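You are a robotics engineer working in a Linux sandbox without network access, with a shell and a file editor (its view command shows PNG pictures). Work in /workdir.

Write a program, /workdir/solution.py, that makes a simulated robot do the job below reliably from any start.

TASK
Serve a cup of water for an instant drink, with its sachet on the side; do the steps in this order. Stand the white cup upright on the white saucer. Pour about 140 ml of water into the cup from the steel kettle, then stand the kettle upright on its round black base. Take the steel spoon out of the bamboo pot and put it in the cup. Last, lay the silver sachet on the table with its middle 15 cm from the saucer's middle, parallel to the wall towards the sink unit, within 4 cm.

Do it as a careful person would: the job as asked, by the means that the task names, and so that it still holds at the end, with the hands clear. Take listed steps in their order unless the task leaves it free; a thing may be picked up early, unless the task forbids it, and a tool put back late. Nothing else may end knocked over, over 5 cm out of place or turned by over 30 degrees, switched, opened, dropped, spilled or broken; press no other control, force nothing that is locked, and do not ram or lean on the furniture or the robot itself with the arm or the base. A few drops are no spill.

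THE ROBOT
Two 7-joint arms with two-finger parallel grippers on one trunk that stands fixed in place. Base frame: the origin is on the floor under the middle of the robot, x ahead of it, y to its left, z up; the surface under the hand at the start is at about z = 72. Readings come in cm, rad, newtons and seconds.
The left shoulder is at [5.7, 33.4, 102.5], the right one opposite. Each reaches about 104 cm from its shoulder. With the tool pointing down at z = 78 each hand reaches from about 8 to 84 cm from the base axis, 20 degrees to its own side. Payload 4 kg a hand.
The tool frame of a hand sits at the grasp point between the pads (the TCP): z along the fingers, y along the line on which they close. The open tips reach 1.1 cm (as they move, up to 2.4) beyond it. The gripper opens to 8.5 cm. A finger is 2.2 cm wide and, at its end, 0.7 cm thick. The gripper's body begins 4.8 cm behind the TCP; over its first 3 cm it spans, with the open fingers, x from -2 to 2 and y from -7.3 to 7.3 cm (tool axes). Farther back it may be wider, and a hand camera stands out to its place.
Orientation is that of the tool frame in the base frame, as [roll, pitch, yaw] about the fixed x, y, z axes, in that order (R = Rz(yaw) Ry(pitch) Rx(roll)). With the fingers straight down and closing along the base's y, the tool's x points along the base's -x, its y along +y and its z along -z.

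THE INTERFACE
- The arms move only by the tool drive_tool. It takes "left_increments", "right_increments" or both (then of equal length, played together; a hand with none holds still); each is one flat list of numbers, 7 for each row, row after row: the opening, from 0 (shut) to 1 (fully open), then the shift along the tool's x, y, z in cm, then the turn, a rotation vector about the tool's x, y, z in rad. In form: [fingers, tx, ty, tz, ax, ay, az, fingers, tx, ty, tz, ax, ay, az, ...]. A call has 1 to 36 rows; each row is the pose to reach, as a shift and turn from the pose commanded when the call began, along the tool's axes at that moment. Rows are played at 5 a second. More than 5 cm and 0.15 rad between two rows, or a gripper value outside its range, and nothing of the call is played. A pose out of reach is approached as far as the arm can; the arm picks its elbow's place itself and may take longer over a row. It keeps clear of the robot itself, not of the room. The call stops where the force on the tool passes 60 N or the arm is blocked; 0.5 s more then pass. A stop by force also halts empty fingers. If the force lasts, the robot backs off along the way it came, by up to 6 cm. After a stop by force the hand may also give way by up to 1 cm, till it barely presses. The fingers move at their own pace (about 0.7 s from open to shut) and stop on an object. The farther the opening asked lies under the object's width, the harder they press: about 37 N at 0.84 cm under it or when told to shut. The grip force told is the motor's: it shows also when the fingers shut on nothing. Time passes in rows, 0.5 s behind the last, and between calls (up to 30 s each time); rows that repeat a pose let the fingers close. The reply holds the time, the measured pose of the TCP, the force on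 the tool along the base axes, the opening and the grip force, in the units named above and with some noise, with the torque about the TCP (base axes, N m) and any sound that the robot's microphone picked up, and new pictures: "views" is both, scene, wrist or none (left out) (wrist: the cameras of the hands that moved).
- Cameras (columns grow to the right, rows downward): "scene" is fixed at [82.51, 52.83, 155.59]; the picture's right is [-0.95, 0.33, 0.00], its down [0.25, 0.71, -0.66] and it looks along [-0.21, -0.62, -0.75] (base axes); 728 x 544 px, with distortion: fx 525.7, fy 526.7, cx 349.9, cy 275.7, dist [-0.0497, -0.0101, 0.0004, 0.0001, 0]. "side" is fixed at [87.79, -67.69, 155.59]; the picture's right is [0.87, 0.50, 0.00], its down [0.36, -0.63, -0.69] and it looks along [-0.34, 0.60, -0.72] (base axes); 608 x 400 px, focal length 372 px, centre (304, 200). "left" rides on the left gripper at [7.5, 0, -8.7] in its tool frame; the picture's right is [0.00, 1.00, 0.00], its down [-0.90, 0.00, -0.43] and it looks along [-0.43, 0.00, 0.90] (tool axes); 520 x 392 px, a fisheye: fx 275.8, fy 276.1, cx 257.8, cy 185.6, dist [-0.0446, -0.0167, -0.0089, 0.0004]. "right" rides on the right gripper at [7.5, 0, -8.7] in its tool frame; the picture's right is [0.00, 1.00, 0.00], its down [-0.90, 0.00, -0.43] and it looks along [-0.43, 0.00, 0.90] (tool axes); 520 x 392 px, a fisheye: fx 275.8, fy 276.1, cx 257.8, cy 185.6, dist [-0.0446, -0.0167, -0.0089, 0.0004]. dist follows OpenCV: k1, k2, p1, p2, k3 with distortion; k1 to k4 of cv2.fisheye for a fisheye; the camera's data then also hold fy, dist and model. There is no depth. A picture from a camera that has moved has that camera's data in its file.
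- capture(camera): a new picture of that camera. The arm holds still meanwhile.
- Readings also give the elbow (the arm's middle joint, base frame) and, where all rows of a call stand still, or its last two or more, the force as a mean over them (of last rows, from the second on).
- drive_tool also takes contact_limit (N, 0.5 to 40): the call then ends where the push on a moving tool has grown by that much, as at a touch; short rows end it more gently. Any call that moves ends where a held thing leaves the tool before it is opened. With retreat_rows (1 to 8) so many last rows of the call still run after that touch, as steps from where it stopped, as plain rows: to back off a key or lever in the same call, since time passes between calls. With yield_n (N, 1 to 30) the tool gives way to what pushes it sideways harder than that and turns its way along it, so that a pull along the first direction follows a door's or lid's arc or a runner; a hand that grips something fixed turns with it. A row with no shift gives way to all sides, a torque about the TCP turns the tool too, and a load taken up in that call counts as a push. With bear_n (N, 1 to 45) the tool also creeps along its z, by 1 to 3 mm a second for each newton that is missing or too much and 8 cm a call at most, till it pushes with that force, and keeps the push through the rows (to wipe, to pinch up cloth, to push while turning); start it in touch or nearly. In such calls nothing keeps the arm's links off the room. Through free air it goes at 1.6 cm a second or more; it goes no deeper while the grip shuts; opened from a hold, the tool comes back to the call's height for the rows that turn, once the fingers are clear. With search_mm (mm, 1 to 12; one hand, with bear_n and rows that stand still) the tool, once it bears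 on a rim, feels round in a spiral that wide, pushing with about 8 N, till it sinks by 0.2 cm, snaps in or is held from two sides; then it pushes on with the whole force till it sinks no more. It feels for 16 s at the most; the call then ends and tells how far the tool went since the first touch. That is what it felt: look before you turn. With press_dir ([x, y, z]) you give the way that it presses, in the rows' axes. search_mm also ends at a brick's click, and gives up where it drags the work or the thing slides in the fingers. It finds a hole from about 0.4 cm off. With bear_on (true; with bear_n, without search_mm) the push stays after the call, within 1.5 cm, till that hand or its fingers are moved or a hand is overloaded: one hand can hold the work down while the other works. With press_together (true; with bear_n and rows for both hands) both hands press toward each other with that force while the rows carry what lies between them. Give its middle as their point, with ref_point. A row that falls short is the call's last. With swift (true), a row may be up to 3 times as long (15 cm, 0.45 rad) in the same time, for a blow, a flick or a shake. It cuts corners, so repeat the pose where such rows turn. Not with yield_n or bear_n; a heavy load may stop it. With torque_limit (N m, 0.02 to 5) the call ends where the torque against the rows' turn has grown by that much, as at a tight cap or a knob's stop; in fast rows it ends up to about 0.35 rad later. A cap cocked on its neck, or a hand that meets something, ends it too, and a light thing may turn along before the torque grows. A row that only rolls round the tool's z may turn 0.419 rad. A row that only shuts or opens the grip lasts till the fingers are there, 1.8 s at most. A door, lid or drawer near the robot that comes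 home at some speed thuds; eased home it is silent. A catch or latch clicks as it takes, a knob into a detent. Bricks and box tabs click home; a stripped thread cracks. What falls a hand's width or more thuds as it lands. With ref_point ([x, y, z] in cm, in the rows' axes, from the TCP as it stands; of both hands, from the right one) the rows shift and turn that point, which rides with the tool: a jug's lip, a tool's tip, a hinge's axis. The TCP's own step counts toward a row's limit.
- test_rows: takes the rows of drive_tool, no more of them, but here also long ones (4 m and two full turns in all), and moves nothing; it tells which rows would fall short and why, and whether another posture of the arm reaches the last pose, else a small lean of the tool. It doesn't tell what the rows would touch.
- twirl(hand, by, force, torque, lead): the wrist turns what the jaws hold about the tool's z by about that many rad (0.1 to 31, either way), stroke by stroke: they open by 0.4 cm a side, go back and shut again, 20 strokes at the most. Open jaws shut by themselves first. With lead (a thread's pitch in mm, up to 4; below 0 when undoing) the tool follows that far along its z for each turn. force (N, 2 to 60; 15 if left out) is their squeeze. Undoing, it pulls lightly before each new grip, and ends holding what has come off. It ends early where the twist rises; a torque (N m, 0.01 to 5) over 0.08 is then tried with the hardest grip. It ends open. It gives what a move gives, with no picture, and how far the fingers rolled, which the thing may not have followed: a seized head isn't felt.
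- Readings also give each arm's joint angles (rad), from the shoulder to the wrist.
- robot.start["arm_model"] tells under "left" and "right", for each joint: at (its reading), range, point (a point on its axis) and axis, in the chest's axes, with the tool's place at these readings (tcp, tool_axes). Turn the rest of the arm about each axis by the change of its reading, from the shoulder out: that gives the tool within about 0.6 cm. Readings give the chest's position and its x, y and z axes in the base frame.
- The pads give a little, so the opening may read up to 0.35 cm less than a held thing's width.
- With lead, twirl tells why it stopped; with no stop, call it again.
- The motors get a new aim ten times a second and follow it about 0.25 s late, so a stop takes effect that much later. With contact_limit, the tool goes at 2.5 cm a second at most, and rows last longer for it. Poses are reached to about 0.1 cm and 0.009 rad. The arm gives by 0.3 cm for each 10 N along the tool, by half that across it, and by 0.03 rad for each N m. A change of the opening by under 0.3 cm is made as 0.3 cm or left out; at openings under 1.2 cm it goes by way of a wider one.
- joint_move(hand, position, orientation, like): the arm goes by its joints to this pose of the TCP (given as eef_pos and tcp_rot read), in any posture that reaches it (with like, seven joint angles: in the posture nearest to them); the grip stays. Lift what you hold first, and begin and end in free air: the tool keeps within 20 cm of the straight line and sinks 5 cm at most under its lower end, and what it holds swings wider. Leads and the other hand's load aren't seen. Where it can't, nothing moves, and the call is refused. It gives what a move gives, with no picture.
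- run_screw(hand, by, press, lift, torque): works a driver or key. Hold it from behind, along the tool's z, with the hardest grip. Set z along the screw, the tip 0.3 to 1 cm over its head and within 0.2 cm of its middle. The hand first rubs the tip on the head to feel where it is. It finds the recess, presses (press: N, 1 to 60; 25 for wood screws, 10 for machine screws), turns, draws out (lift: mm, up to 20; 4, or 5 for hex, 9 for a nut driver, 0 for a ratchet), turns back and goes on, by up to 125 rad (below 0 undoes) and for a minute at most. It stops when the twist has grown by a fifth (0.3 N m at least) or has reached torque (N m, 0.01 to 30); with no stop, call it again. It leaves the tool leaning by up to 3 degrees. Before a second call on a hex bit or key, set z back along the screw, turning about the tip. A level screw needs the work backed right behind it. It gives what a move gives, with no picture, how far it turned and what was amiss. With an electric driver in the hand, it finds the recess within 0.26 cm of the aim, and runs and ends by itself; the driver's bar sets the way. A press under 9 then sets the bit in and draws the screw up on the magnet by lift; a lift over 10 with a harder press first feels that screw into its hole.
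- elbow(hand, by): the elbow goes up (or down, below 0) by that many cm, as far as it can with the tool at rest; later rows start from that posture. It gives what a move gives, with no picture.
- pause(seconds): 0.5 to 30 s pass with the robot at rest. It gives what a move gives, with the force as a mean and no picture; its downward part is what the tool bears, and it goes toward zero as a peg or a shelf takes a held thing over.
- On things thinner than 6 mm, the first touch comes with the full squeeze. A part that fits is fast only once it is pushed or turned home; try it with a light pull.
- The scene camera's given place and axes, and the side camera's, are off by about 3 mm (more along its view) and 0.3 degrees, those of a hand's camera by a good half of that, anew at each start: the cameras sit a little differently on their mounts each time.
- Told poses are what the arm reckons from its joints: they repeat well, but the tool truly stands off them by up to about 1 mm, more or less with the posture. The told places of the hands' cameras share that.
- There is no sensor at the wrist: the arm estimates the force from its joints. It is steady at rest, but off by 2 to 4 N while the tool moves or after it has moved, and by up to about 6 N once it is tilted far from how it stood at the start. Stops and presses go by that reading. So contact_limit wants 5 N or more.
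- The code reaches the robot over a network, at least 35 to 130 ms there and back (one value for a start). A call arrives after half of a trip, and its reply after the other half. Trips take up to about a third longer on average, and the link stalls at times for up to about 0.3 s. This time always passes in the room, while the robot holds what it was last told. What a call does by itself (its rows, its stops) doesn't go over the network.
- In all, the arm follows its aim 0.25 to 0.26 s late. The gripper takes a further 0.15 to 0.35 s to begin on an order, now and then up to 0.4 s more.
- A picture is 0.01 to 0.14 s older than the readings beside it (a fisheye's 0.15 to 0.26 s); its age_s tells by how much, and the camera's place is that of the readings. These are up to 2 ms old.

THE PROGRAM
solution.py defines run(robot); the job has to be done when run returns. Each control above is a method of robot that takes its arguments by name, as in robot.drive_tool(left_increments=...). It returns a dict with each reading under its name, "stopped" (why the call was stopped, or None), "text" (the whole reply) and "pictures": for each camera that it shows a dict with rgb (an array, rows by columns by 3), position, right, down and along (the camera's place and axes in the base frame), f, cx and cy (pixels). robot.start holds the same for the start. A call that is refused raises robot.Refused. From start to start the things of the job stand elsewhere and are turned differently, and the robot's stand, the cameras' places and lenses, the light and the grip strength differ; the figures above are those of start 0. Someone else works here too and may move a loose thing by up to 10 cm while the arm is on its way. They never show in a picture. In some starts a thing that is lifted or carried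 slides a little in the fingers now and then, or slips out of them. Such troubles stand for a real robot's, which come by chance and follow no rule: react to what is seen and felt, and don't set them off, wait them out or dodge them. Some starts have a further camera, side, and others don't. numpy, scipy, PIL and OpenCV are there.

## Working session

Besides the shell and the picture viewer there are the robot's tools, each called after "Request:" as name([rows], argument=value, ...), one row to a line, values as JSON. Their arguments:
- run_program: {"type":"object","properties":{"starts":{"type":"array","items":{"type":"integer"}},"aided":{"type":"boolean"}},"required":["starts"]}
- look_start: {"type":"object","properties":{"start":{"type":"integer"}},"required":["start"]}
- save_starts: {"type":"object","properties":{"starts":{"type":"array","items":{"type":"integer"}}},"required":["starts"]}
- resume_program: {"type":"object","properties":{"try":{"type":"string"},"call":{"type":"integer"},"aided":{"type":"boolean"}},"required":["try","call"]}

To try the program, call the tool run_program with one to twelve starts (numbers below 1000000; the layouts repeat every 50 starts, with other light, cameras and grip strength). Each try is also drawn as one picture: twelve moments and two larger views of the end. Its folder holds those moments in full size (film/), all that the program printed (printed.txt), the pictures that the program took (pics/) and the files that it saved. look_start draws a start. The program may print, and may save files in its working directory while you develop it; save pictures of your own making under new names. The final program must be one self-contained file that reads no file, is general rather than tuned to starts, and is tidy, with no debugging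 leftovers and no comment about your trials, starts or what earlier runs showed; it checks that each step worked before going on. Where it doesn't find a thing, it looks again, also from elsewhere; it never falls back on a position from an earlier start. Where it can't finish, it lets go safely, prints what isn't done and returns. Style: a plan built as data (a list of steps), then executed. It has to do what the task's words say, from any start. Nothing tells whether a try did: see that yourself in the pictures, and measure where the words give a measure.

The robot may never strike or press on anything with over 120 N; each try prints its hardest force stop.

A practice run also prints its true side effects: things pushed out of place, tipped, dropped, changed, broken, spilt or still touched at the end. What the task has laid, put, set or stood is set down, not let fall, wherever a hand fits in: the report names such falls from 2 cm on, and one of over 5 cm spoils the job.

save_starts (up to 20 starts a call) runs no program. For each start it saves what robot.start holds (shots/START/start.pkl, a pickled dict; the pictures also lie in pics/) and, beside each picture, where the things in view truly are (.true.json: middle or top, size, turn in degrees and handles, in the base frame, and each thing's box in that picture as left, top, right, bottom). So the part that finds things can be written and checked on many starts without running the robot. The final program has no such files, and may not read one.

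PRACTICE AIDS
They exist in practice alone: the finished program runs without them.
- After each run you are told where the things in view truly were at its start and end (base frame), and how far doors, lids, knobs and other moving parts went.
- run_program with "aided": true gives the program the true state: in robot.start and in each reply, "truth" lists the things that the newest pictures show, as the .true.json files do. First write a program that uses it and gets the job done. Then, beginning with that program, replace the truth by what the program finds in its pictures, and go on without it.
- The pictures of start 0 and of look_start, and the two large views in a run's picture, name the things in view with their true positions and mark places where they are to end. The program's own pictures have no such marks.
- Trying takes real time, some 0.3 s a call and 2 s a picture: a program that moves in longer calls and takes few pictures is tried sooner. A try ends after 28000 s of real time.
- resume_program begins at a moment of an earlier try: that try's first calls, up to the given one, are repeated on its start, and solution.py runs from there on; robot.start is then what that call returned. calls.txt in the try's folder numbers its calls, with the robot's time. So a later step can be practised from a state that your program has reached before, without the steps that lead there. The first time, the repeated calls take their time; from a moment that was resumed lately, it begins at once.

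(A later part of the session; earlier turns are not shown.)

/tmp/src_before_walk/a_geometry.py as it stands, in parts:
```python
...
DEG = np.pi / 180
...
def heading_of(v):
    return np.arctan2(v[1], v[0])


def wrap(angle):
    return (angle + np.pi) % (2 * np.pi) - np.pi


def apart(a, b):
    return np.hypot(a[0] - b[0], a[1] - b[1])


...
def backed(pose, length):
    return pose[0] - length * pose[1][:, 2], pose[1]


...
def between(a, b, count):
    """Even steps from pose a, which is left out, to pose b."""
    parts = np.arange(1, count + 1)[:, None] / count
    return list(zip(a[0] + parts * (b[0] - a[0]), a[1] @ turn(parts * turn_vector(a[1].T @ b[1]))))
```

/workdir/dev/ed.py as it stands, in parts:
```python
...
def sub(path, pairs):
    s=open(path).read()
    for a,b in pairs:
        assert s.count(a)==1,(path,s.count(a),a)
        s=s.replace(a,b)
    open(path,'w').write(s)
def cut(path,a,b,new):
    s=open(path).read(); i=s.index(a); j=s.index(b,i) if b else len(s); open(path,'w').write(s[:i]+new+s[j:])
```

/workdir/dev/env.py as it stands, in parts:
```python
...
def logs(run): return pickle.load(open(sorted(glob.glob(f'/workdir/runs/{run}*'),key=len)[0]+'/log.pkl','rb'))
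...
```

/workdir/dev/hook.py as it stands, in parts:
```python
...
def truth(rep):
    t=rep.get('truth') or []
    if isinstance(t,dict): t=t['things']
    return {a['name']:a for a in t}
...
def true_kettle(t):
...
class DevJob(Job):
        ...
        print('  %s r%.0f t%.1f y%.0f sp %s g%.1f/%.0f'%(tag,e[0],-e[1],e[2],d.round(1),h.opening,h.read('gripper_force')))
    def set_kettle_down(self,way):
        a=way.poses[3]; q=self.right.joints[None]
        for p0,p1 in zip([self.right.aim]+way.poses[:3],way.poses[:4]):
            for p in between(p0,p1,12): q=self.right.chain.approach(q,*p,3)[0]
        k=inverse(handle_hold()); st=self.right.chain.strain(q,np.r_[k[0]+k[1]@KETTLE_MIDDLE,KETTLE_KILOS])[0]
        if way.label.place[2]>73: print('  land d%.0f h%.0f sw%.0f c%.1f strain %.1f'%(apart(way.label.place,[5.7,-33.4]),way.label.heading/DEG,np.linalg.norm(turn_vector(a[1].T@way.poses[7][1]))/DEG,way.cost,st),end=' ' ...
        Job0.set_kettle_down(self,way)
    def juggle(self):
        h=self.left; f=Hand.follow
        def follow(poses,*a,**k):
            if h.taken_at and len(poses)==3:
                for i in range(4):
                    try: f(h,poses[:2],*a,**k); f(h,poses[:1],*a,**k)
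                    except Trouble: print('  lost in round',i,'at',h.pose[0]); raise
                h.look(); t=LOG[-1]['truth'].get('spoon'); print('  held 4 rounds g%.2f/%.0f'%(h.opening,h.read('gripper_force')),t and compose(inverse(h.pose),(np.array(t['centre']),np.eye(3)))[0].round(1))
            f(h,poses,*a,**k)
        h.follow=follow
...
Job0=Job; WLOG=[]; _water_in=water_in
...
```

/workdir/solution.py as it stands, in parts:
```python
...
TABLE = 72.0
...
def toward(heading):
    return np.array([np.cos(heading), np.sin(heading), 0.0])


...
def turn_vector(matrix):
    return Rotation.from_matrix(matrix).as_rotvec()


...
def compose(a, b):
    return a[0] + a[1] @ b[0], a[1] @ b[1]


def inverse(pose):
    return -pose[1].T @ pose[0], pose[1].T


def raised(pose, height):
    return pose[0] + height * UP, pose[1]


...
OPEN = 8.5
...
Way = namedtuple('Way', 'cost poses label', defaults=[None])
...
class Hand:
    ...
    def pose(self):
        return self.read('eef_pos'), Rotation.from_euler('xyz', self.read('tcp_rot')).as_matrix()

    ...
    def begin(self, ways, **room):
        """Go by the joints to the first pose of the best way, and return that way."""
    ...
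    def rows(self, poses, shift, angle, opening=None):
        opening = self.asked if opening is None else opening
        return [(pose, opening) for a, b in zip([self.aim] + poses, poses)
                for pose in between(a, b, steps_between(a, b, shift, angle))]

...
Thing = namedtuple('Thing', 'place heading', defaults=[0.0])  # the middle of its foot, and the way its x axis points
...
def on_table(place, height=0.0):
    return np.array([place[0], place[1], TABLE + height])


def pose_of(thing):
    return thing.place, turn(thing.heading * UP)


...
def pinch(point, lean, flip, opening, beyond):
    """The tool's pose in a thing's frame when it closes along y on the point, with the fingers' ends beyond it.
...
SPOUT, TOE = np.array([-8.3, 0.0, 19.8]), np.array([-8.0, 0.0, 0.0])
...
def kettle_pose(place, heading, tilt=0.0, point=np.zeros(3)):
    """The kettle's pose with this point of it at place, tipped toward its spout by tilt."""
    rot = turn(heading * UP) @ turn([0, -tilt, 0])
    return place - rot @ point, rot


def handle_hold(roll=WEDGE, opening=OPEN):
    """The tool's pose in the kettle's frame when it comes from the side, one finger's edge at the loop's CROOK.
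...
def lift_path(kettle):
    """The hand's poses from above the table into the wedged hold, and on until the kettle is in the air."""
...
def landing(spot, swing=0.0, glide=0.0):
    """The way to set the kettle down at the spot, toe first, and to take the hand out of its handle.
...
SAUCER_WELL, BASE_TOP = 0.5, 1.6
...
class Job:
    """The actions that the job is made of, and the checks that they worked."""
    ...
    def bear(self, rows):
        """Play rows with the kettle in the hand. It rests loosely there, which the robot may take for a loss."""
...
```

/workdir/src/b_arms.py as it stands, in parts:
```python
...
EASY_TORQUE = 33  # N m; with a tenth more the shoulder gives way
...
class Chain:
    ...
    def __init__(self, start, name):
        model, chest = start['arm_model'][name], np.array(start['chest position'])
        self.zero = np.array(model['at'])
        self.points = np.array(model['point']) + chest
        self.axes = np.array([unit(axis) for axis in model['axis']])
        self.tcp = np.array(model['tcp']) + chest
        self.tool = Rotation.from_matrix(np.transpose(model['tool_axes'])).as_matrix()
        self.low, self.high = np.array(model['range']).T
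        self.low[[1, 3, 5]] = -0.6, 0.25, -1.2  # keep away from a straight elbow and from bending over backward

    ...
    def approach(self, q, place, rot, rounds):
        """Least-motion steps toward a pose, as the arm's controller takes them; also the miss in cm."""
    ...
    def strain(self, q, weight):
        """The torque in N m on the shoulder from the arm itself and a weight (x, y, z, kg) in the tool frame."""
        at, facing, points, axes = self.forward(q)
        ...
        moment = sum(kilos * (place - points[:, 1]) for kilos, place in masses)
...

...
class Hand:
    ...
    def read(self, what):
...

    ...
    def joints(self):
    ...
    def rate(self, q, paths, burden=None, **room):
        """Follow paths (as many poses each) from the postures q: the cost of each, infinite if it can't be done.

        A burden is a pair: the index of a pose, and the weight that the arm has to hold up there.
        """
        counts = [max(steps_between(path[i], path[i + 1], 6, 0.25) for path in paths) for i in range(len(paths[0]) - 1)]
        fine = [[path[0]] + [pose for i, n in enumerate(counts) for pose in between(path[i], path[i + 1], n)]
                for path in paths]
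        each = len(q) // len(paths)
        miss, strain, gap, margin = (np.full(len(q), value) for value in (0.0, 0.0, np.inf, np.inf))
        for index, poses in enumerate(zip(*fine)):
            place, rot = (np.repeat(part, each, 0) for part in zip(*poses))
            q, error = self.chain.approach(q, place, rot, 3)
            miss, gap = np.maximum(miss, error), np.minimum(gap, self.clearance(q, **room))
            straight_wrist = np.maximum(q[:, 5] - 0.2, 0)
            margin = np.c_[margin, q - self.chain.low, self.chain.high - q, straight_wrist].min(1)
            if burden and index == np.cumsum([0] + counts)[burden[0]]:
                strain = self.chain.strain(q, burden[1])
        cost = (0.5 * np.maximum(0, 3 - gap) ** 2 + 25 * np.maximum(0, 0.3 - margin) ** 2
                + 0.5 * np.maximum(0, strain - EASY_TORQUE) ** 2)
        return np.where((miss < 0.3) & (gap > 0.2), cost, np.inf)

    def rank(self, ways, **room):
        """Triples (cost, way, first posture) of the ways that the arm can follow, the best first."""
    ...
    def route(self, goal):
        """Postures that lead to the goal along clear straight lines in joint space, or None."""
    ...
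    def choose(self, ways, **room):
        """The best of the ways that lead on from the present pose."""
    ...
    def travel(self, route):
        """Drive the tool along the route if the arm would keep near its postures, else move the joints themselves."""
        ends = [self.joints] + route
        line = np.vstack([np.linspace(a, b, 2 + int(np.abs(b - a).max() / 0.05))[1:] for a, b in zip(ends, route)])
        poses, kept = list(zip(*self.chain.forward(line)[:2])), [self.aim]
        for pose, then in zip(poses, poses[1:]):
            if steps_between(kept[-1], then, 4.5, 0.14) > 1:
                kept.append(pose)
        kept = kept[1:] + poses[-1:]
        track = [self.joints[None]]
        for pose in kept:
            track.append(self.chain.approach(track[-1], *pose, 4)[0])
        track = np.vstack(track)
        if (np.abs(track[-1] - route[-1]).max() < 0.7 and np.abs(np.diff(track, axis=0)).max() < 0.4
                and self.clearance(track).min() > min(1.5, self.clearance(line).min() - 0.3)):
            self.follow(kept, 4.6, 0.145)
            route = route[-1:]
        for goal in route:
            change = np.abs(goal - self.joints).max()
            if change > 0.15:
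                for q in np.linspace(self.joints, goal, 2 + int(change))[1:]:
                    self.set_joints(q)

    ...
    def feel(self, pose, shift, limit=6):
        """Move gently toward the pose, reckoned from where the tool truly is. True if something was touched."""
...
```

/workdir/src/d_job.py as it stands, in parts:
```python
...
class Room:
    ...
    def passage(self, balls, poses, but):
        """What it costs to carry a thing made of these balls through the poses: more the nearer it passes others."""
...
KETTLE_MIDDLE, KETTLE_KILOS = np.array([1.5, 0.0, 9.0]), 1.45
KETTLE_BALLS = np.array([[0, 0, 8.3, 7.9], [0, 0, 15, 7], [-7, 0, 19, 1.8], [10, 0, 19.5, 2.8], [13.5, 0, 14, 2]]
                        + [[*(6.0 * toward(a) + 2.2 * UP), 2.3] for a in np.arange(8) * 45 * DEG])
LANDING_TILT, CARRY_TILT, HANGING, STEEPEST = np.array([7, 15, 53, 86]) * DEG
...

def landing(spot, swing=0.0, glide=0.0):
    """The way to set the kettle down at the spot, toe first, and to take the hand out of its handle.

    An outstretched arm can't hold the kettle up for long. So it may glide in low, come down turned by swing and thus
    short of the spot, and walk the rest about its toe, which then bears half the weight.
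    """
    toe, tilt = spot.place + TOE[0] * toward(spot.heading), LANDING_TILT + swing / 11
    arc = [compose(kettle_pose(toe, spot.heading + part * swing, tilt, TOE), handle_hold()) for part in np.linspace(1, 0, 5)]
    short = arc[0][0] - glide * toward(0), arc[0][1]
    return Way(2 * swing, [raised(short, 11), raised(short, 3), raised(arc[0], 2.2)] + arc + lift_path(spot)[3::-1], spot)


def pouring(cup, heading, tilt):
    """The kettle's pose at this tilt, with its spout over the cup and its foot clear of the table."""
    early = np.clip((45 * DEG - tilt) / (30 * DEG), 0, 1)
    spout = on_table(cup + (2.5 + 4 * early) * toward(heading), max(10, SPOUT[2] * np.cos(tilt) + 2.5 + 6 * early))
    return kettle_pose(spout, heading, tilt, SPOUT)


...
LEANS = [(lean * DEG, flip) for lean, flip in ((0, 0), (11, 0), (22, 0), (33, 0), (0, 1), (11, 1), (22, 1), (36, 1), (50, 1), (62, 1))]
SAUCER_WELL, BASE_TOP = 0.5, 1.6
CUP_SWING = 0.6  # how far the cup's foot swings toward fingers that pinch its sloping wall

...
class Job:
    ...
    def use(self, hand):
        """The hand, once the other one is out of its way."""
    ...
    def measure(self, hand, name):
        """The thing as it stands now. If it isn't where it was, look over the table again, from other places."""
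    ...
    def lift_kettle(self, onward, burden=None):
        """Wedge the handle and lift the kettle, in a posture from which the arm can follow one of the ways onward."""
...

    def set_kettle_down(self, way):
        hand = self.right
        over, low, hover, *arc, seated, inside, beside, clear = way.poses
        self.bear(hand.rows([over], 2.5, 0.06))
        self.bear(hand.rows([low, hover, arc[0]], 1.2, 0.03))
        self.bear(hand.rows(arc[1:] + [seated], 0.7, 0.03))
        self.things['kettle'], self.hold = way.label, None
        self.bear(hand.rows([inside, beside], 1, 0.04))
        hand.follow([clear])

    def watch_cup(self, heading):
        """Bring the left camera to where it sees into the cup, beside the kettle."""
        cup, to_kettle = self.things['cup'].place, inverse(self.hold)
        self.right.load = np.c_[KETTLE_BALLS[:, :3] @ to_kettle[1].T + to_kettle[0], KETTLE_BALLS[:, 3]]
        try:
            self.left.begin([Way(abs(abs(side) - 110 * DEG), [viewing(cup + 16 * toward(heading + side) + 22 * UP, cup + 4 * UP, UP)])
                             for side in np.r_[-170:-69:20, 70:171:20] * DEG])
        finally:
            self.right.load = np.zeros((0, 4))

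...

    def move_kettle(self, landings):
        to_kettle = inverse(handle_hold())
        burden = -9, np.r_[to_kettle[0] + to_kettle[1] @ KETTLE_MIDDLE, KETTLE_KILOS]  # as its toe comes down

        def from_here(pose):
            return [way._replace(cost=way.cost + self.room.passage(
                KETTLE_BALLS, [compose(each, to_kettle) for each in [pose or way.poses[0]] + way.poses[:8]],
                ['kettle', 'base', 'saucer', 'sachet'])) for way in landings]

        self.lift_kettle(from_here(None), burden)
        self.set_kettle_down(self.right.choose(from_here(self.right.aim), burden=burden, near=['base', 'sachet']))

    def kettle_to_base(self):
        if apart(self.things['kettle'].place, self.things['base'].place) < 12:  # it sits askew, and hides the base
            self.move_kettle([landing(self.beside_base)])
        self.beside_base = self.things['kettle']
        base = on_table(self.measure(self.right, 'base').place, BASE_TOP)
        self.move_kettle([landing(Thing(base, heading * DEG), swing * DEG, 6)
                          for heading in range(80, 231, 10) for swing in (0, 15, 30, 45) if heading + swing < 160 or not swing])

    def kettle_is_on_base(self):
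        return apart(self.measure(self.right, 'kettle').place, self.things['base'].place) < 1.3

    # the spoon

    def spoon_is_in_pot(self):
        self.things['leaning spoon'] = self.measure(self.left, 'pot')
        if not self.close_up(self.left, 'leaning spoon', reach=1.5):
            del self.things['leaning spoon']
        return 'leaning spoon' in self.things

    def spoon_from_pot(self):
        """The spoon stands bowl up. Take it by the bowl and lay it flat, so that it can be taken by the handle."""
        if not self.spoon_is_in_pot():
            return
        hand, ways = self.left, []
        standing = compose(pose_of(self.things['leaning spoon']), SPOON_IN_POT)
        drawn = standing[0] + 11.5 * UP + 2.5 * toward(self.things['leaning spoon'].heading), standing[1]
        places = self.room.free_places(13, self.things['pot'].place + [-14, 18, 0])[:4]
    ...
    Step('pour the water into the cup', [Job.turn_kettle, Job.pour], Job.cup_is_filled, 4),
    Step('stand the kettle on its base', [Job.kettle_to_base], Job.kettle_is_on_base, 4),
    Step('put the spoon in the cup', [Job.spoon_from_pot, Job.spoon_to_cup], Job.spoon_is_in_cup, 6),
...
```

```bash
cd /workdir; export OMP_NUM_THREADS=1
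for s in 38 16; do grep -n " 4 r" runs/033_start$s/trace.txt | sed -n '7,24p' | cut -c1-150; done; python3 - <<'E'
exec(open('/workdir/dev/env.py').read())
for r in ('033_start38','033_start16','033_start20','033_start10'):
    L=logs(r)
    for i,l in enumerate(L):
        if l['tag']=='base': print(r,'base est',l['things']['base'][0],'true',l['truth']['kettle base'].get('top',l['truth']['kettle base'].get('centre')))
        if i>48 and l['tag']=='kettle':
            k=true_kettle(l['truth']); print(i,k[0],heading_of(k[1][:,0])/DEG,'est',l['things']['kettle'][0],l['things']['kettle'][1]/DEG)
E
```

```text
172:239.3 4 r captu p[44.67, -32.62, 106.38] F[-1.1, -0.9, 0.4] M[0.26, -0.16, -0.01] g8.52/0 taken
173:242.8 4 r joint p[57.56, -49.43, 102.11] F[0.3, -0.7, 1.4] M[0.14, 0.1, 0.15] g8.52/0 
174:245.6 4 r joint p[57.09, -78.05, 99.71] F[0.6, -2.0, 1.2] M[0.22, 0.22, 0.35] g8.52/0 
175:250.2 4 r joint p[34.95, -40.39, 97.66] F[1.5, -1.7, -0.7] M[0.12, 0.23, 0.11] g8.52/0 
176:251.0 4 r drive p[34.91, -40.35, 97.52] F[0.5, -2.0, 0.5] M[-0.06, 0.28, 0.06] g8.52/0 
177:257.2 4 r drive p[35.24, -37.46, 83.63] F[3.1, -1.5, -0.9] M[-0.05, 0.39, 0.58] g8.52/0 
178:260.4 4 r drive p[35.86, -30.96, 83.6] F[-1.5, -2.6, 1.4] M[-0.28, 0.25, -0.22] g8.52/0 
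179:260.4 4 r captu p[35.86, -30.96, 83.6] F[-1.5, -2.6, 1.4] M[-0.28, 0.25, -0.22] g8.52/0 taken
180:262.9 4 r drive p[36.41, -31.04, 83.57] F[2.1, -3.3, -5.1] M[0.28, 0.87, 0.04] g8.52/0 
181:265.3 4 r drive p[40.05, -31.33, 88.54] F[1.3, -2.5, -10.4] M[0.08, 1.12, 0.28] g8.52/0 
182:267.4 4 r drive p[40.01, -31.34, 99.55] F[1.8, -2.4, -13.5] M[0.29, 1.56, 0.23] g8.52/0 
183:271.8 4 r drive p[82.57, -16.81, 99.67] F[0.1, -3.3, -12.4] M[1.09, 1.2, 0.71] g8.57/1 
184:275.4 4 r drive p[88.48, -16.81, 89.14] F[-0.8, -1.1, -6.2] M[0.25, 0.21, 0.52] g8.52/0 
185:283.7 4 r drive p[101.72, -9.43, 85.27] F[-1.6, -2.1, 0.0] M[0.13, 0.2, 0.84] g8.52/0 
186:288.2 4 r drive p[95.28, -9.03, 85.23] F[-1.0, -3.6, 1.4] M[0.12, 0.47, 0.89] g8.52/0 
187:290.6 4 r drive p[92.28, -8.97, 99.19] F[-0.1, -2.8, -0.2] M[0.16, 0.22, 0.84] g8.52/0 
188:293.2 4 r joint p[95.36, -2.49, 104.4] F[0.5, -3.5, 0.9] M[0.01, 0.33, 0.92] g8.52/0 
189:295.5 4 r joint p[96.47, -2.46, 103.96] F[-1.5, -3.9, 0.7] M[-0.01, 0.42, 0.5] g8.52/0 
191:282.1 4 r captu p[40.53, -36.95, 106.44] F[1.2, 0.3, 0.7] M[-0.04, 0.27, 0.14] g8.52/0 taken
192:286.3 4 r drive p[28.6, -43.35, 97.53] F[1.0, 0.7, 1.6] M[-0.3, 0.16, 0.55] g8.52/0 
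193:288.0 4 r joint p[28.81, -43.67, 97.57] F[-0.2, 1.4, 2.8] M[-0.61, -0.01, 0.29] g8.52/0 
194:288.8 4 r drive p[28.8, -43.66, 97.57] F[-0.2, 1.3, 2.9] M[-0.62, -0.01, 0.29] g8.52/0 
195:295.1 4 r drive p[28.27, -40.82, 83.65] F[-0.7, -0.4, 4.1] M[-0.57, -0.01, 0.41] g8.52/0 
196:298.3 4 r drive p[27.59, -34.22, 83.55] F[1.1, -0.7, 2.8] M[-0.35, -0.27, 0.36] g8.52/0 
197:298.3 4 r captu p[27.59, -34.22, 83.55] F[1.1, -0.7, 2.8] M[-0.35, -0.27, 0.36] g8.52/0 taken
198:300.7 4 r drive p[28.04, -34.22, 83.57] F[-1.6, -2.8, -4.7] M[-0.42, 0.54, 0.32] g8.52/0 
199:303.0 4 r drive p[31.81, -33.72, 88.5] F[1.0, -2.5, -6.1] M[-0.65, 0.75, 0.17] g8.52/0 
200:305.2 4 r drive p[31.79, -33.62, 99.52] F[0.1, -1.4, -9.3] M[-0.53, 1.04, 0.28] g8.52/0 
201:310.5 4 r drive p[81.3, -9.1, 99.38] F[-0.2, -2.8, -9.0] M[0.37, 1.14, 0.46] g8.55/0 
202:314.1 4 r drive p[87.14, -9.02, 88.88] F[-1.2, -0.1, -3.4] M[0.1, 0.12, 0.58] g8.52/0 
203:321.8 4 r drive p[98.84, 0.44, 84.97] F[1.3, -3.5, 1.7] M[0.29, -0.13, 0.88] g8.52/0 
204:326.3 4 r drive p[92.38, -0.2, 84.86] F[0.3, -2.0, 0.8] M[0.18, -0.16, 0.54] g8.52/0 
205:328.2 4 r drive p[89.46, -0.67, 98.87] F[0.4, -3.8, 0.1] M[0.22, -0.29, 0.62] g8.52/0 
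206:331.5 4 r joint p[87.78, 12.6, 100.13] F[-0.4, -3.0, 2.3] M[0.07, 0.11, 0.63] g8.52/0 
207:333.7 4 r joint p[85.21, 16.77, 98.94] F[0.7, -0.8, 1.3] M[-0.05, 0.03, 0.45] g8.52/0 
208:336.2 4 r joint p[89.74, 2.83, 98.39] F[0.1, -0.2, 1.7] M[0.02, 0.26, 0.19] g8.52/0 
033_start38 base est [100.95 -22.44  72.  ] true [100.9, -22.7, 73.2]
51 [ 49.44 -33.39  72.01] 174.0641044224182 est [ 49.14 -33.1   72.  ] 174.1558304896656
53 [100.19 -23.67  74.66] 82.47068199330685 est [ 98.1 -21.6  73.6] 82.5515486632993
54 [100.19 -23.67  74.66] 82.47068199330685 est [ 98.01 -21.52  73.6 ] 81.17644995498533
55 [100.19 -23.67  74.66] 82.47068199330685 est [ 98.02 -21.45  73.6 ] 81.17644995498533
56 [100.19 -23.67  74.66] 82.47068199330685 est [ 98.15 -21.49  73.6 ] 81.99008510059605
57 [100.19 -23.67  74.66] 82.47068199330685 est [ 98.25 -21.65  73.6 ] 82.5515486632993
58 [100.19 -23.67  74.66] 82.47068199330685 est [ 98.18 -21.61  73.6 ] 82.03592172420652
033_start16 base est [100.34 -12.58  72.  ] true [100.1, -12.7, 73.2]
55 [ 41.03 -33.63  72.  ] -173.47322227105724 est [ 40.98 -33.35  72.  ] -172.7349302342661
57 [ 99.38 -13.99  74.71] 93.88524300772127 est [ 98.72 -11.52  73.6 ] 96.34837237004953
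58 [ 99.38 -13.99  74.71] 93.88524300772127 est [ 98.91 -11.61  73.6 ] 96.76090198254373
033_start20 base est [ 98.77 -31.81  72.  ] true [98.8, -31.9, 73.2]
53 [ 67.13 -12.79  72.01] -173.76631643633272 est [ 66.74 -12.77  72.  ] -173.58287269453476
55 [ 98.43 -32.25  73.61] 127.74694884336571 est [ 98.12 -32.25  73.6 ] 123.78152144786344
033_start10 base est [ 99.05 -37.03  72.  ] true [98.8, -36.9, 73.2]
50 [ 58.13 -43.01  72.02] 163.2102694406762 est [ 58.1  -43.26  72.  ] 163.62490129168597
52 [ 99.22 -36.93  73.62] 118.5048198688263 est [ 99.05 -37.03  73.6 ] 119.99999999999999
53 [ 99.22 -36.93  73.62] 118.5048198688263 est [ 99.22 -37.07  73.6 ] 117.1352110243459
```

```bash
cd /workdir; cat > dev/e20.py <<'E'
np.set_printoptions(precision=2,suppress=True,linewidth=200)
def run(robot):
    job=Job(robot); h=job.right; job.hold=handle_hold()
    spot=Thing(on_table(BASE,BASE_TOP),H*DEG); toe=spot.place+TOE[0]*toward(spot.heading)
    def show(tag):
        T=truth(robot.capture(camera='scene')); k=true_kettle(T)
        if k is None: T.update(truth(robot.capture(camera='left'))); k=true_kettle(T)
        if k is None: print(tag,'?'); return
        want=compose(h.aim,inverse(handle_hold())); e=turn_vector(want[1].T@k[1])/DEG
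        print(tag,'r%.1f t%.1f y%.1f'%(e[0],-e[1],e[2]),'foot',k[0]-want[0],'toe',k[0]+k[1]@TOE-toe,'tcp',h.pose[0]-h.aim[0],'Fz %.0f'%h.read('force')[2])
    arc=[compose(kettle_pose(toe,spot.heading+p*SW*DEG,TILT*DEG,TOE),handle_hold()) for p in np.linspace(1,0,5)]
    way=landing(spot,SW*DEG,6); short=arc[0][0]-6*toward(0),arc[0][1]
    job.bear(h.rows([raised(short,11)],2.5,0.06)); show('over')
    job.bear(h.rows([raised(short,3),raised(arc[0],2.2),arc[0]],1.2,0.03)); show('down')
    for a in arc[1:]: job.bear(h.rows([a],0.7,0.03)); show('arc')
    job.bear(h.rows([way.poses[8]],0.7,0.03)); show('seated')
    job.bear(h.rows(way.poses[9:11],1,0.04)); h.aim=way.poses[8]; show('out')
E
cat src/[a-d]*.py dev/hook.py dev/e20.py > solution.py; echo "BASE,H,SW,TILT=[100.95,-22.44],90,45,11" >> solution.py
```

```text
(no output)
```

Request:
resume_program(try="033_start38", call=182, aided=true)

```text
start 38: the program crashed; ended at 272 s after 1 calls; force stops 0; side effects: kettle is still touched; picture: runs/034_start38/film.png
truly, at the start (base frame, cm): cup middle [63.8, 35.2, 75.0], turned 23.0 degrees; saucer middle [52.5, 5.5, 72.9], turned -90.0 degrees; electric kettle middle [48.2, -28.2, 82.9], turned 128.0 degrees; kettle base top [100.9, -22.7, 73.6], turned -6.0 degrees; spoon middle [73.7, 21.1, 79.9], turned 142.0 degrees; drink sachet middle [86.1, 0.4, 72.5], turned -60.0 degrees; pale worktable top top [72.7, -9.0, 72.0], turned -90.0 degrees; kettle switch middle [43.8, -22.6, 93.7], turned to 0.0 degrees (shut 0.0, open 14.0); kettle lid middle [50.3, -31.0, 92.6], turned to -0.0 degrees (shut 0.0, open 78.0); bamboo pot middle [75.0, 20.0, 77.0], turned -90.0 degrees
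truly, at the end (base frame, cm): cup middle [53.6, 5.8, 75.5], turned 25.0 degrees; saucer middle [52.5, 5.5, 72.9], turned -90.0 degrees; electric kettle middle [88.6, -24.5, 98.9], turned 134.0 degrees; kettle base top [100.9, -22.7, 73.6], turned -6.0 degrees; spoon middle [73.7, 21.1, 79.9], turned 142.0 degrees; drink sachet middle [86.1, 0.4, 72.5], turned -60.0 degrees; pale worktable top top [72.7, -9.0, 72.0], turned -90.0 degrees; kettle switch middle [85.0, -20.9, 110.9], turned to -0.0 degrees (shut 0.0, open 14.0); kettle lid middle [92.1, -28.3, 107.9], turned to -0.0 degrees (shut 0.0, open 78.0); kettle base middle [100.9, -22.7, 73.2], turned -6.0 degrees; tear strip middle [89.7, 2.4, 72.5], turned -60.0 degrees; kettle plug middle [109.2, -37.0, 86.0], turned -90.0 degrees; kettle base cord middle [108.9, -24.0, 77.1]; mug middle [88.0, -47.0, 76.7], turned -150.0 degrees
truly, parts that move: kettle switch turns from 0 (shut) to 14 (open) degrees: 0 at the start, 0 to 0 on the way, -0 at the end; kettle lid turns from 0 (shut) to 78 (open) degrees: -0 at the start, -0 to -0 on the way, -0 at the end; kitchen scale tare button slides from 0 (shut) to 2 (open) mm: -0 at the start, -0 to -0 on the way, -0 at the end; top left sink unit drawer slides from 0 (shut) to 475 (open) mm: 0 at the start, 0 to 0 on the way, 0 at the end
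Traceback (most recent call last):
  File "solution.py", line 1454, in run
    job.bear(h.rows([raised(short,11)],2.5,0.06)); show('over')
    ~~~~~~~~^^^^^^^^^^^^^^^^^^^^^^^^^^^^^^^^^^^^^
  File "solution.py", line 977, in bear
    raise Trouble(f'right hand: {stopped}')
<run_path>.Trouble: right hand: fell short
```

```bash
cd /workdir; sed -i 's/job.hold=handle_hold()$/job.hold=handle_hold(); h.aim=lift_path(Thing(np.array([49.14,-33.1,72]),174.156*DEG))[-1]/' dev/e20.py; cat src/[a-d]*.py dev/hook.py dev/e20.py > solution.py; echo "BASE,H,SW,TILT=[100.95,-22.44],90,45,11" >> solution.py
```

```text
(no output)
```

Request:
resume_program(try="033_start38", call=182, aided=true)

```text
start 38: the program ran to its end; ended at 290 s after 16 calls; force stops 0; side effects: none; picture: runs/035_start38/film.png
truly, at the start (base frame, cm): cup middle [63.8, 35.2, 75.0], turned 23.0 degrees; saucer middle [52.5, 5.5, 72.9], turned -90.0 degrees; electric kettle middle [48.2, -28.2, 82.9], turned 128.0 degrees; kettle base top [100.9, -22.7, 73.6], turned -6.0 degrees; spoon middle [73.7, 21.1, 79.9], turned 142.0 degrees; drink sachet middle [86.1, 0.4, 72.5], turned -60.0 degrees; pale worktable top top [72.7, -9.0, 72.0], turned -90.0 degrees; kettle switch middle [43.8, -22.6, 93.7], turned to 0.0 degrees (shut 0.0, open 14.0); kettle lid middle [50.3, -31.0, 92.6], turned to -0.0 degrees (shut 0.0, open 78.0); bamboo pot middle [75.0, 20.0, 77.0], turned -90.0 degrees
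truly, at the end (base frame, cm): cup middle [53.6, 5.8, 75.5], turned 25.0 degrees; saucer middle [52.5, 5.5, 72.9], turned -90.0 degrees; electric kettle middle [100.6, -19.4, 84.5], turned 91.0 degrees; kettle base top [100.9, -22.8, 73.6], turned -5.0 degrees; spoon middle [73.7, 21.1, 79.9], turned 142.0 degrees; drink sachet middle [86.1, 0.4, 72.5], turned -60.0 degrees; pale worktable top top [72.7, -9.0, 72.0], turned -90.0 degrees; kettle switch middle [100.5, -12.2, 95.3], turned to 0.0 degrees (shut 0.0, open 14.0); kettle lid middle [100.6, -22.9, 94.2], turned to -0.0 degrees (shut 0.0, open 78.0); tear strip middle [89.7, 2.4, 72.5], turned -60.0 degrees; kettle base middle [100.9, -22.8, 73.2], turned -5.0 degrees; kettle base cord middle [108.9, -24.0, 77.1]; kettle plug middle [109.2, -37.0, 86.0], turned -90.0 degrees; bamboo pot middle [75.0, 20.0, 77.0], turned -90.0 degrees; mug middle [88.0, -47.0, 76.7], turned -150.0 degrees; sugar pourer middle [102.0, -51.0, 78.7], turned -70.0 degrees
truly, parts that move: kettle switch turns from 0 (shut) to 14 (open) degrees: 0 at the start, 0 to 0 on the way, 0 at the end; kettle lid turns from 0 (shut) to 78 (open) degrees: -0 at the start, -0 to -0 on the way, -0 at the end
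over r-0.7 t0.8 y0.7 foot [ 0.14  0.19 -0.48] toe [-5.81  0.27 10.41] tcp [ 0.    0.1  -0.46] Fz -12
down r0.5 t-0.9 y-1.5 foot [-0.11 -0.62  0.14] toe [-0.24 -0.78  0.26] tcp [-0.08  0.14 -0.04] Fz -8
arc r1.1 t-1.4 y-0.4 foot [-0.09 -0.85  0.06] toe [-0.11 -0.91  0.25] tcp [-0.   -0.13 -0.19] Fz -8
arc r2.2 t-1.7 y0.7 foot [-0.27 -0.8  -0.04] toe [-0.17 -0.8   0.19] tcp [ 0.   -0.01 -0.32] Fz -9
arc r4.3 t-2.7 y2.4 foot [-0.49 -0.89 -0.26] toe [-0.13 -0.88  0.11] tcp [-0.09  0.06 -0.63] Fz -6
arc r3.0 t-3.3 y2.7 foot [-0.63 -0.73 -0.45] toe [-0.23 -0.79 -0.  ] tcp [-0.24  0.21 -0.88] Fz -4
seated r0.1 t-2.3 y0.8 foot [-0.35 -0.84  0.35] toe [-0.24 -0.83  0.68] tcp [ 0.04 -0.22  0.1 ] Fz -2
out r-0.3 t-0.1 y0.5 foot [-0.27 -0.4   0.01] toe [-0.2  -0.4   0.02] tcp [-6.52  0.38 -0.16] Fz 0
```

```bash
cd /workdir; cat > dev/e21.py <<'E'
np.set_printoptions(precision=2,suppress=True,linewidth=200)
def run(robot):
    job=Job(robot); h=job.right; job.hold=handle_hold(); h.aim=lift_path(Thing(np.array(K0[:2]+[72.]),K0[2]*DEG))[-1]
    base=on_table(BASE,BASE_TOP)
    def show(tag):
        T=truth(robot.capture(camera='scene')); k=true_kettle(T)
        if k is None: T.update(truth(robot.capture(camera='left'))); k=true_kettle(T)
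        if k is None: print(tag,'?'); return
        b=T.get('kettle base',{}); b=(np.array(b.get('centre',b.get('top',[0,0,0])))[:2]-BASE,b.get('yaw'))
        print(tag,'foot',k[0]-base,'lean',k[1][:2,2]/DEG,'h%.0f'%(heading_of(k[1][:,0])/DEG),'base',*b,'tcp',h.pose[0]-h.aim[0],h.read('force'))
    way=landing(Thing(base+S*toward(SIDE*DEG),H*DEG),0,0); P=way.poses
    job.bear(h.rows([P[0]],2.5,0.06)); job.bear(h.rows([P[3]],1,0.03)); show('down')
    job.bear(h.rows([P[8]],0.7,0.03)); show('seated')
    job.bear(h.rows(P[9:11],1,0.04)); h.follow([P[11]]); show('out')
    job.hold=None; job.room.floor=TABLE; job.room.wall=110; job.things['kettle']=way.label
    def at(s): return compose(pose_of(Thing(base,SIDE*DEG)),pinch([7.13+0.47+s,0,1.9],LEAN*DEG,1,OPEN,0))
    h.begin([Way(0,[raised(at(S+5),5),at(S+2),at(0)])],taken='kettle')
    h.follow([at(S+2)],1.5)
    for s in list(np.arange(S+1,0.9,-1))+[0.5,0,-0.5]:
        h.follow([at(s)],0.3); show('push %.1f'%s)
    h.follow([at(3)],1); show('end')
E
cat src/[a-d]*.py dev/hook.py dev/e21.py > solution.py; echo "K0=[49.14,-33.1,174.156]; BASE,H,S,SIDE,LEAN=[100.95,-22.44],125,4.5,185,65" >> solution.py
```

```text
(no output)
```

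Request:
resume_program(try="033_start38", call=182, aided=true)

```text
start 38: the program ran to its end; ended at 314 s after 34 calls; force stops 0; side effects: none; picture: runs/036_start38/film.png
truly, at the start (base frame, cm): cup middle [63.8, 35.2, 75.0], turned 23.0 degrees; saucer middle [52.5, 5.5, 72.9], turned -90.0 degrees; electric kettle middle [48.2, -28.2, 82.9], turned 128.0 degrees; kettle base top [100.9, -22.7, 73.6], turned -6.0 degrees; spoon middle [73.7, 21.1, 79.9], turned 142.0 degrees; drink sachet middle [86.1, 0.4, 72.5], turned -60.0 degrees; pale worktable top top [72.7, -9.0, 72.0], turned -90.0 degrees; kettle switch middle [43.8, -22.6, 93.7], turned to 0.0 degrees (shut 0.0, open 14.0); kettle lid middle [50.3, -31.0, 92.6], turned to -0.0 degrees (shut 0.0, open 78.0); bamboo pot middle [75.0, 20.0, 77.0], turned -90.0 degrees
truly, at the end (base frame, cm): cup middle [53.6, 5.8, 75.5], turned 25.0 degrees; saucer middle [52.5, 5.5, 72.9], turned -90.0 degrees; electric kettle middle [99.5, -20.2, 84.5], turned 123.0 degrees; kettle base top [101.0, -22.8, 73.6], turned -6.0 degrees; spoon middle [73.7, 21.1, 79.9], turned 142.0 degrees; drink sachet middle [86.1, 0.4, 72.5], turned -60.0 degrees; pale worktable top top [72.7, -9.0, 72.0], turned -90.0 degrees; kettle base middle [101.0, -22.8, 73.2], turned -6.0 degrees; kettle base cord middle [109.0, -24.1, 77.1]; kettle lid middle [101.4, -23.2, 94.2], turned to -0.0 degrees (shut 0.0, open 78.0); kettle switch middle [95.7, -14.2, 95.3], turned to 0.0 degrees (shut 0.0, open 14.0); mug middle [88.0, -47.0, 76.7], turned -150.0 degrees; kettle plug middle [109.2, -37.0, 86.0], turned -90.0 degrees; tear strip middle [89.7, 2.4, 72.5], turned -60.0 degrees;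 sugar pourer middle [102.0, -51.0, 78.7], turned -70.0 degrees; water bottle middle [103.0, -62.0, 82.6], turned -80.0 degrees
truly, parts that move: kettle switch turns from 0 (shut) to 14 (open) degrees: 0 at the start, 0 to 0 on the way, 0 at the end; kettle lid turns from 0 (shut) to 78 (open) degrees: -0 at the start, -0 to -0 on the way, -0 at the end
down foot [-4.36 -0.75  1.22] lean [ 3.23 -5.66] h125 base [-0.05 -0.26] -6.0 tcp [-0.04  0.01  0.07] [-2.6 -1.4 -7.2]
seated foot [-4.08 -0.71  0.66] lean [-4.4  -0.77] h123 base [-0.05 -0.26] -6.0 tcp [0.05 0.05 0.22] [-0.2 -2.  -0.1]
out foot [-4.1  -0.72  0.73] lean [-4.12  1.18] h122 base [-0.05 -0.26] -6.0 tcp [-0.01 -0.01 -0.07] [ 0.5 -2.4 -0.5]
push 5.5 foot [-4.1  -0.72  0.73] lean [-4.12  1.18] h122 base [-0.05 -0.26] -6.0 tcp [ 0.    0.07 -0.03] [-1.  -3.2 -0.8]
push 4.5 foot [-4.1  -0.72  0.73] lean [-4.12  1.18] h122 base [-0.05 -0.26] -6.0 tcp [ 0.01  0.06 -0.03] [ 1.5 -2.8 -1. ]
push 3.5 foot [-3.99 -0.7   0.75] lean [-4.09  1.35] h123 base [-0.05 -0.26] -6.0 tcp [-0.05 -0.01 -0.06] [-4.1 -4.5  2.2]
push 2.5 foot [-3.11 -0.62  0.75] lean [-3.75  1.62] h124 base [-0.05 -0.26] -6.0 tcp [-0.08  0.03 -0.  ] [-4.9 -4.1  1.2]
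push 1.5 foot [-2.08 -0.5   0.86] lean [-3.91  1.57] h124 base [-0.05 -0.26] -6.0 tcp [-0.1   0.04  0.04] [-6.  -4.   1.4]
push 0.5 foot [-1.08 -0.32  0.86] lean [-3.63  1.18] h124 base [-0.05 -0.26] -6.0 tcp [-0.12  0.02  0.06] [-4.4 -3.2  1.5]
push 0.0 foot [ 0.39 -0.69 -0.01] lean [ 0.1  -0.01] h122 base [ 0.05 -0.36] -6.0 tcp [ 0.05  0.04 -0.08] [-0.9 -2.7  1. ]
push -0.5 foot [ 0.39 -0.69 -0.01] lean [ 0.1  -0.01] h122 base [ 0.05 -0.36] -6.0 tcp [-0.02  0.06 -0.06] [-1. -2.  1.]
end foot [ 0.39 -0.69 -0.01] lean [ 0.1  -0.01] h122 base [ 0.05 -0.36] -6.0 tcp [ 0.03  0.   -0.03] [-0.7 -1.9  0.3]
```

```bash
cd /workdir; export OMP_NUM_THREADS=1; python3 - <<'E'
exec(open('dev/ed.py').read())
sub('src/b_arms.py',[("self.low[[1, 3, 5]] = -0.6, 0.25, -1.2  # keep away from a straight elbow and from bending over backward","self.low[[1, 3]] = -0.6, 0.25  # keep away from leaning back and from a straight elbow"),
("""            straight_wrist = np.maximum(q[:, 5] - 0.2, 0)
            margin = np.c_[margin, q - self.chain.low, self.chain.high - q, straight_wrist].min(1)
""","""            margin = np.c_[margin, q - self.chain.low, self.chain.high - q].min(1)
            wrist = np.minimum(wrist, q[:, 5])
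"""),
("miss, strain, gap, margin = (np.full(len(q), value) for value in (0.0, 0.0, np.inf, np.inf))","miss, strain, gap, margin, wrist = (np.full(len(q), value) for value in (0, 0, np.inf, np.inf, np.inf))"),
("""                + 0.5 * np.maximum(0, strain - EASY_TORQUE) ** 2)
""","""                + 6 * np.clip(0.5 - wrist, 0, 1) + 0.5 * np.maximum(0, strain - EASY_TORQUE) ** 2)
"""),
("""        track = [self.joints[None]]
        for pose in kept:
            track.append(self.chain.approach(track[-1], *pose, 4)[0])
        track = np.vstack(track)
        if (np.abs(track[-1] - route[-1]).max() < 0.7 and""","""        track = [(self.joints[None], [0])]
        for pose in kept:
            track.append(self.chain.approach(track[-1][0], *pose, 4))
        track, miss = (np.concatenate(part) for part in zip(*track))
        if (miss.max() < 0.5 and np.abs(track[-1] - route[-1]).max() < 0.7 and"""),
])
cut('src/d_job.py',"def landing(spot, swing","def pouring(",'''def landing(spot, glide=0.0):
    """The way to set the kettle down at the spot, toe first, gliding outward as it sinks, and to leave its handle."""
    toe = compose(pose_of(spot), (TOE, np.eye(3)))[0]
    place, rot = compose(kettle_pose(toe, spot.heading, LANDING_TILT, TOE), handle_hold())
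    return Way(0, [(place + [-glide, 0, 11], rot), (place, rot)] + lift_path(spot)[3::-1], spot)


def nudges(base, side):
    """Ways to slide the kettle's foot from this side to the base's middle, cradled by the two open fingertips."""
    ways = []
    for lean, flip in ((65 * DEG, 1), (75 * DEG, 1), (35 * DEG, 0), (45 * DEG, 0)):
        start, home, away = (compose(pose_of(Thing(base, side)), pinch([6.3 + 1.1 * np.cos(lean) + out, 0, 1.9], lean, flip, OPEN, 0))
                             for out in (SHORT + 3, 0, 5))
        ways.append(Way(0, [raised(backed(start, 4), 5), start, home, away, raised(backed(away, 4), 5)], side))
    return ways


''')
cut('src/d_job.py',"    def set_kettle_down(self, way):","    def watch_cup",'''    def set_kettle_down(self, way):
        hand = self.right
        over, tipped, seated, inside, beside, clear = way.poses
        self.bear(hand.rows([over], 2.5, 0.06))
        self.bear(hand.rows([tipped], 1.2, 0.03))
        self.bear(hand.rows([seated], 0.7, 0.03))
        self.things['kettle'], self.hold = way.label, None
        self.bear(hand.rows([inside, beside], 1, 0.04))
        hand.follow([clear])

''')
cut('src/d_job.py',"    def move_kettle(self, landings):","    def kettle_is_on_base",'''    def move_kettle(self, landings):
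        to_kettle = inverse(handle_hold())
        burden = -5, np.r_[to_kettle[0] + to_kettle[1] @ KETTLE_MIDDLE, KETTLE_KILOS]  # as its toe comes down

        def with_passage(*before):
            return [way._replace(cost=way.cost + self.room.passage(
                KETTLE_BALLS, [compose(pose, to_kettle) for pose in (*before, *way.poses[:2])],
                ['kettle', 'base', 'saucer', 'sachet'])) for way in landings]

        self.lift_kettle(with_passage(), burden)
        self.set_kettle_down(self.right.choose(with_passage(self.right.aim), burden=burden, near=['base', 'sachet']))

    def kettle_to_base(self):
        """Set the kettle on the base a little short of its middle: at full stretch the arm couldn't hold it up."""
        hand = self.use(self.right)
        if apart(self.things['kettle'].place, self.things['base'].place) < 12:  # it sits askew, and hides the base
            if apart(self.things['kettle'].place, hand.chain.points[1]) > LIFTING_REACH:
                return
            self.move_kettle([landing(self.beside_base)])
        self.beside_base = self.things['kettle']
        base = on_table(self.measure(hand, 'base').place, BASE_TOP)
        ranked = hand.rank([way for side in np.arange(150, 211, 12) * DEG for way in nudges(base, side)], near=['base'], taken='kettle')
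        sides = {way.label: cost for cost, way, _ in ranked[::-1]}
        self.move_kettle([landing(Thing(base + SHORT * toward(side), side - by), 6)._replace(cost=cost)
                          for side, cost in sides.items() for by in np.arange(55, 96, 10) * DEG])

    def nudge_kettle(self):
        """Slide the kettle on until it drops over the boss in the base's middle."""
        hand, (place, heading), base = self.right, self.things['kettle'], on_table(self.things['base'].place, BASE_TOP)
        ways = [way._replace(cost=20 * abs(by)) for by in np.arange(-60, 61, 15) * DEG
                for way in nudges(base, heading_of(place - base) + by) if abs(wrap(way.label - heading)) > 50 * DEG]
        _, start, home, away, clear = hand.begin(ways, near=['base'], taken='kettle').poses
        hand.follow([start], 1.5)
        hand.feel(home, 0.3, 20)
        self.things['kettle'] = Thing(base, heading)
        hand.follow([away, clear], 1.5)

''')
sub('src/d_job.py',[("SAUCER_WELL, BASE_TOP = 0.5, 1.6\n","SAUCER_WELL, BASE_TOP = 0.5, 1.6\n"),
("KETTLE_BALLS = np","SHORT, LIFTING_REACH = 5.0, 84.0\nKETTLE_BALLS = np"),
("[Job.kettle_to_base], Job.kettle_is_on_base","[Job.kettle_to_base, Job.nudge_kettle], Job.kettle_is_on_base")])
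cut('dev/hook.py',"    def set_kettle_down(self,way):","    def juggle",'''    def set_kettle_down(self,way):
        q=self.right.joints[None]
        for p0,p1 in zip([self.right.aim]+way.poses[:1],way.poses[:2]):
            for p in between(p0,p1,12): q=self.right.chain.approach(q,*p,3)[0]
        k=inverse(handle_hold()); st=self.right.chain.strain(q,np.r_[k[0]+k[1]@KETTLE_MIDDLE,KETTLE_KILOS])[0]
        if way.label.place[2]>73: print('  land d%.0f h%.0f side%.0f c%.1f strain %.1f'%(apart(self.things['base'].place,[5.7,-33.4]),way.label.heading/DEG,heading_of(way.label.place-self.things['base'].place)/DEG%360,way.cost,st),end=' ')
        Job0.set_kettle_down(self,way)
''')
E
time N=40 dev/mockall.sh $(cat dev/steps); grep -o "^[0-9]*:\|land.*strain [0-9.]* *[0-9-]*" /tmp/mock.txt | paste - - | awk '$7>34'
```

```text
bad []
bad []
mean sim 382.28 max 470
0:	land d90 h145 side210 c0.7 strain 33.1 -150
1:	land d86 h131 side186 c0.5 strain 32.2 -174
2:	land d83 h107 side162 c2.1 strain 35.3 162
3:	land d89 h155 side210 c0.7 strain 32.7 -150
4:	land d88 h95 side150 c0.4 strain 35.4 150
5:	land d77 h155 side210 c0.7 strain 24.5 -150
6:	land d88 h131 side186 c0.5 strain 32.5 -174
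7:	land d71 h155 side210 c0.7 strain 21.2 -150
8:	land d88 h131 side186 c1.3 strain 33.5 -174
9:	land d93 h143 side198 c0.7 strain 34.5 -162
10:	land d93 h107 side162 c2.1 strain 35.4 162
11:	land d82 h95 side150 c2.2 strain 32.2 150
12:	land d93 h133 side198 c0.8 strain 35.1 -162
13:	land d74 h155 side210 c0.8 strain 24.4 -150
14:	land d88 h107 side162 c2.0 strain 36.3 162
15:	land d83 h97 side162 c2.2 strain 32.4 162
16:	land d97 h143 side198 c0.9 strain 36.7 -162
17:	land d85 h155 side210 c0.7 strain 29.1 -150
18:	land d91 h155 side210 c0.9 strain 34.3 -150
19:	land d85 h155 side210 c0.7 strain 31.8 -150
20:	land d93 h107 side162 c2.1 strain 35.9 162
21:	land d93 h145 side210 c0.6 strain 34.5 -150
22:	land d81 h119 side174 c0.5 strain 31.2 174
23:	land d88 h119 side174 c0.6 strain 34.3 174
24:	land d75 h155 side210 c0.7 strain 23.2 -150
25:	land d88 h143 side198 c0.6 strain 33.8 -162
26:	land d91 h145 side210 c0.7 strain 33.1 -150
27:	land d85 h155 side210 c0.6 strain 29.5 -150
28:	land d85 h155 side210 c0.6 strain 30.0 -150
29:	land d81 h131 side186 c0.6 strain 32.4 -174
30:	land d76 h131 side186 c0.6 strain 27.7 -174
31:	land d83 h107 side162 c2.1 strain 34.1 162
32:	land d88 h119 side174 c0.5 strain 34.8 174
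33:	land d95 h143 side198 c0.9 strain 35.2 -162
34:	land d94 h143 side198 c0.7 strain 34.7 -162
35:	land d92 h155 side210 c0.8 strain 34.8 -150
36:	land d82 h119 side174 c0.5 strain 33.1 174
37:	land d88 h107 side162 c2.0 strain 33.0 162
38:	land d96 h133 side198 c0.9 strain 35.9 -162
39:	land d73 h95 side150 c0.4 strain 28.2 150
40:	land d82 h135 side210 c0.6 strain 31.9 -150
41:	land d88 h107 side162 c2.0 strain 35.6 162
42:	land d84 h143 side198 c0.8 strain 32.9 -162
43:	land d84 h131 side186 c0.9 strain 32.0 -174
44:	land d94 h145 side210 c0.5 strain 34.9 -150
45:	land d90 h131 side186 c0.6 strain 34.2 -174
46:	land d87 h119 side174 c0.5 strain 33.3 174
47:	land d83 h107 side162 c2.1 strain 33.9 162
48:	land d75 h143 side198 c0.6 strain 27.2 -162
49:	land d86 h155 side210 c0.7 strain 30.9 -150
real	6m19.096s
user	12m12.585s
sys	0m8.559s
```

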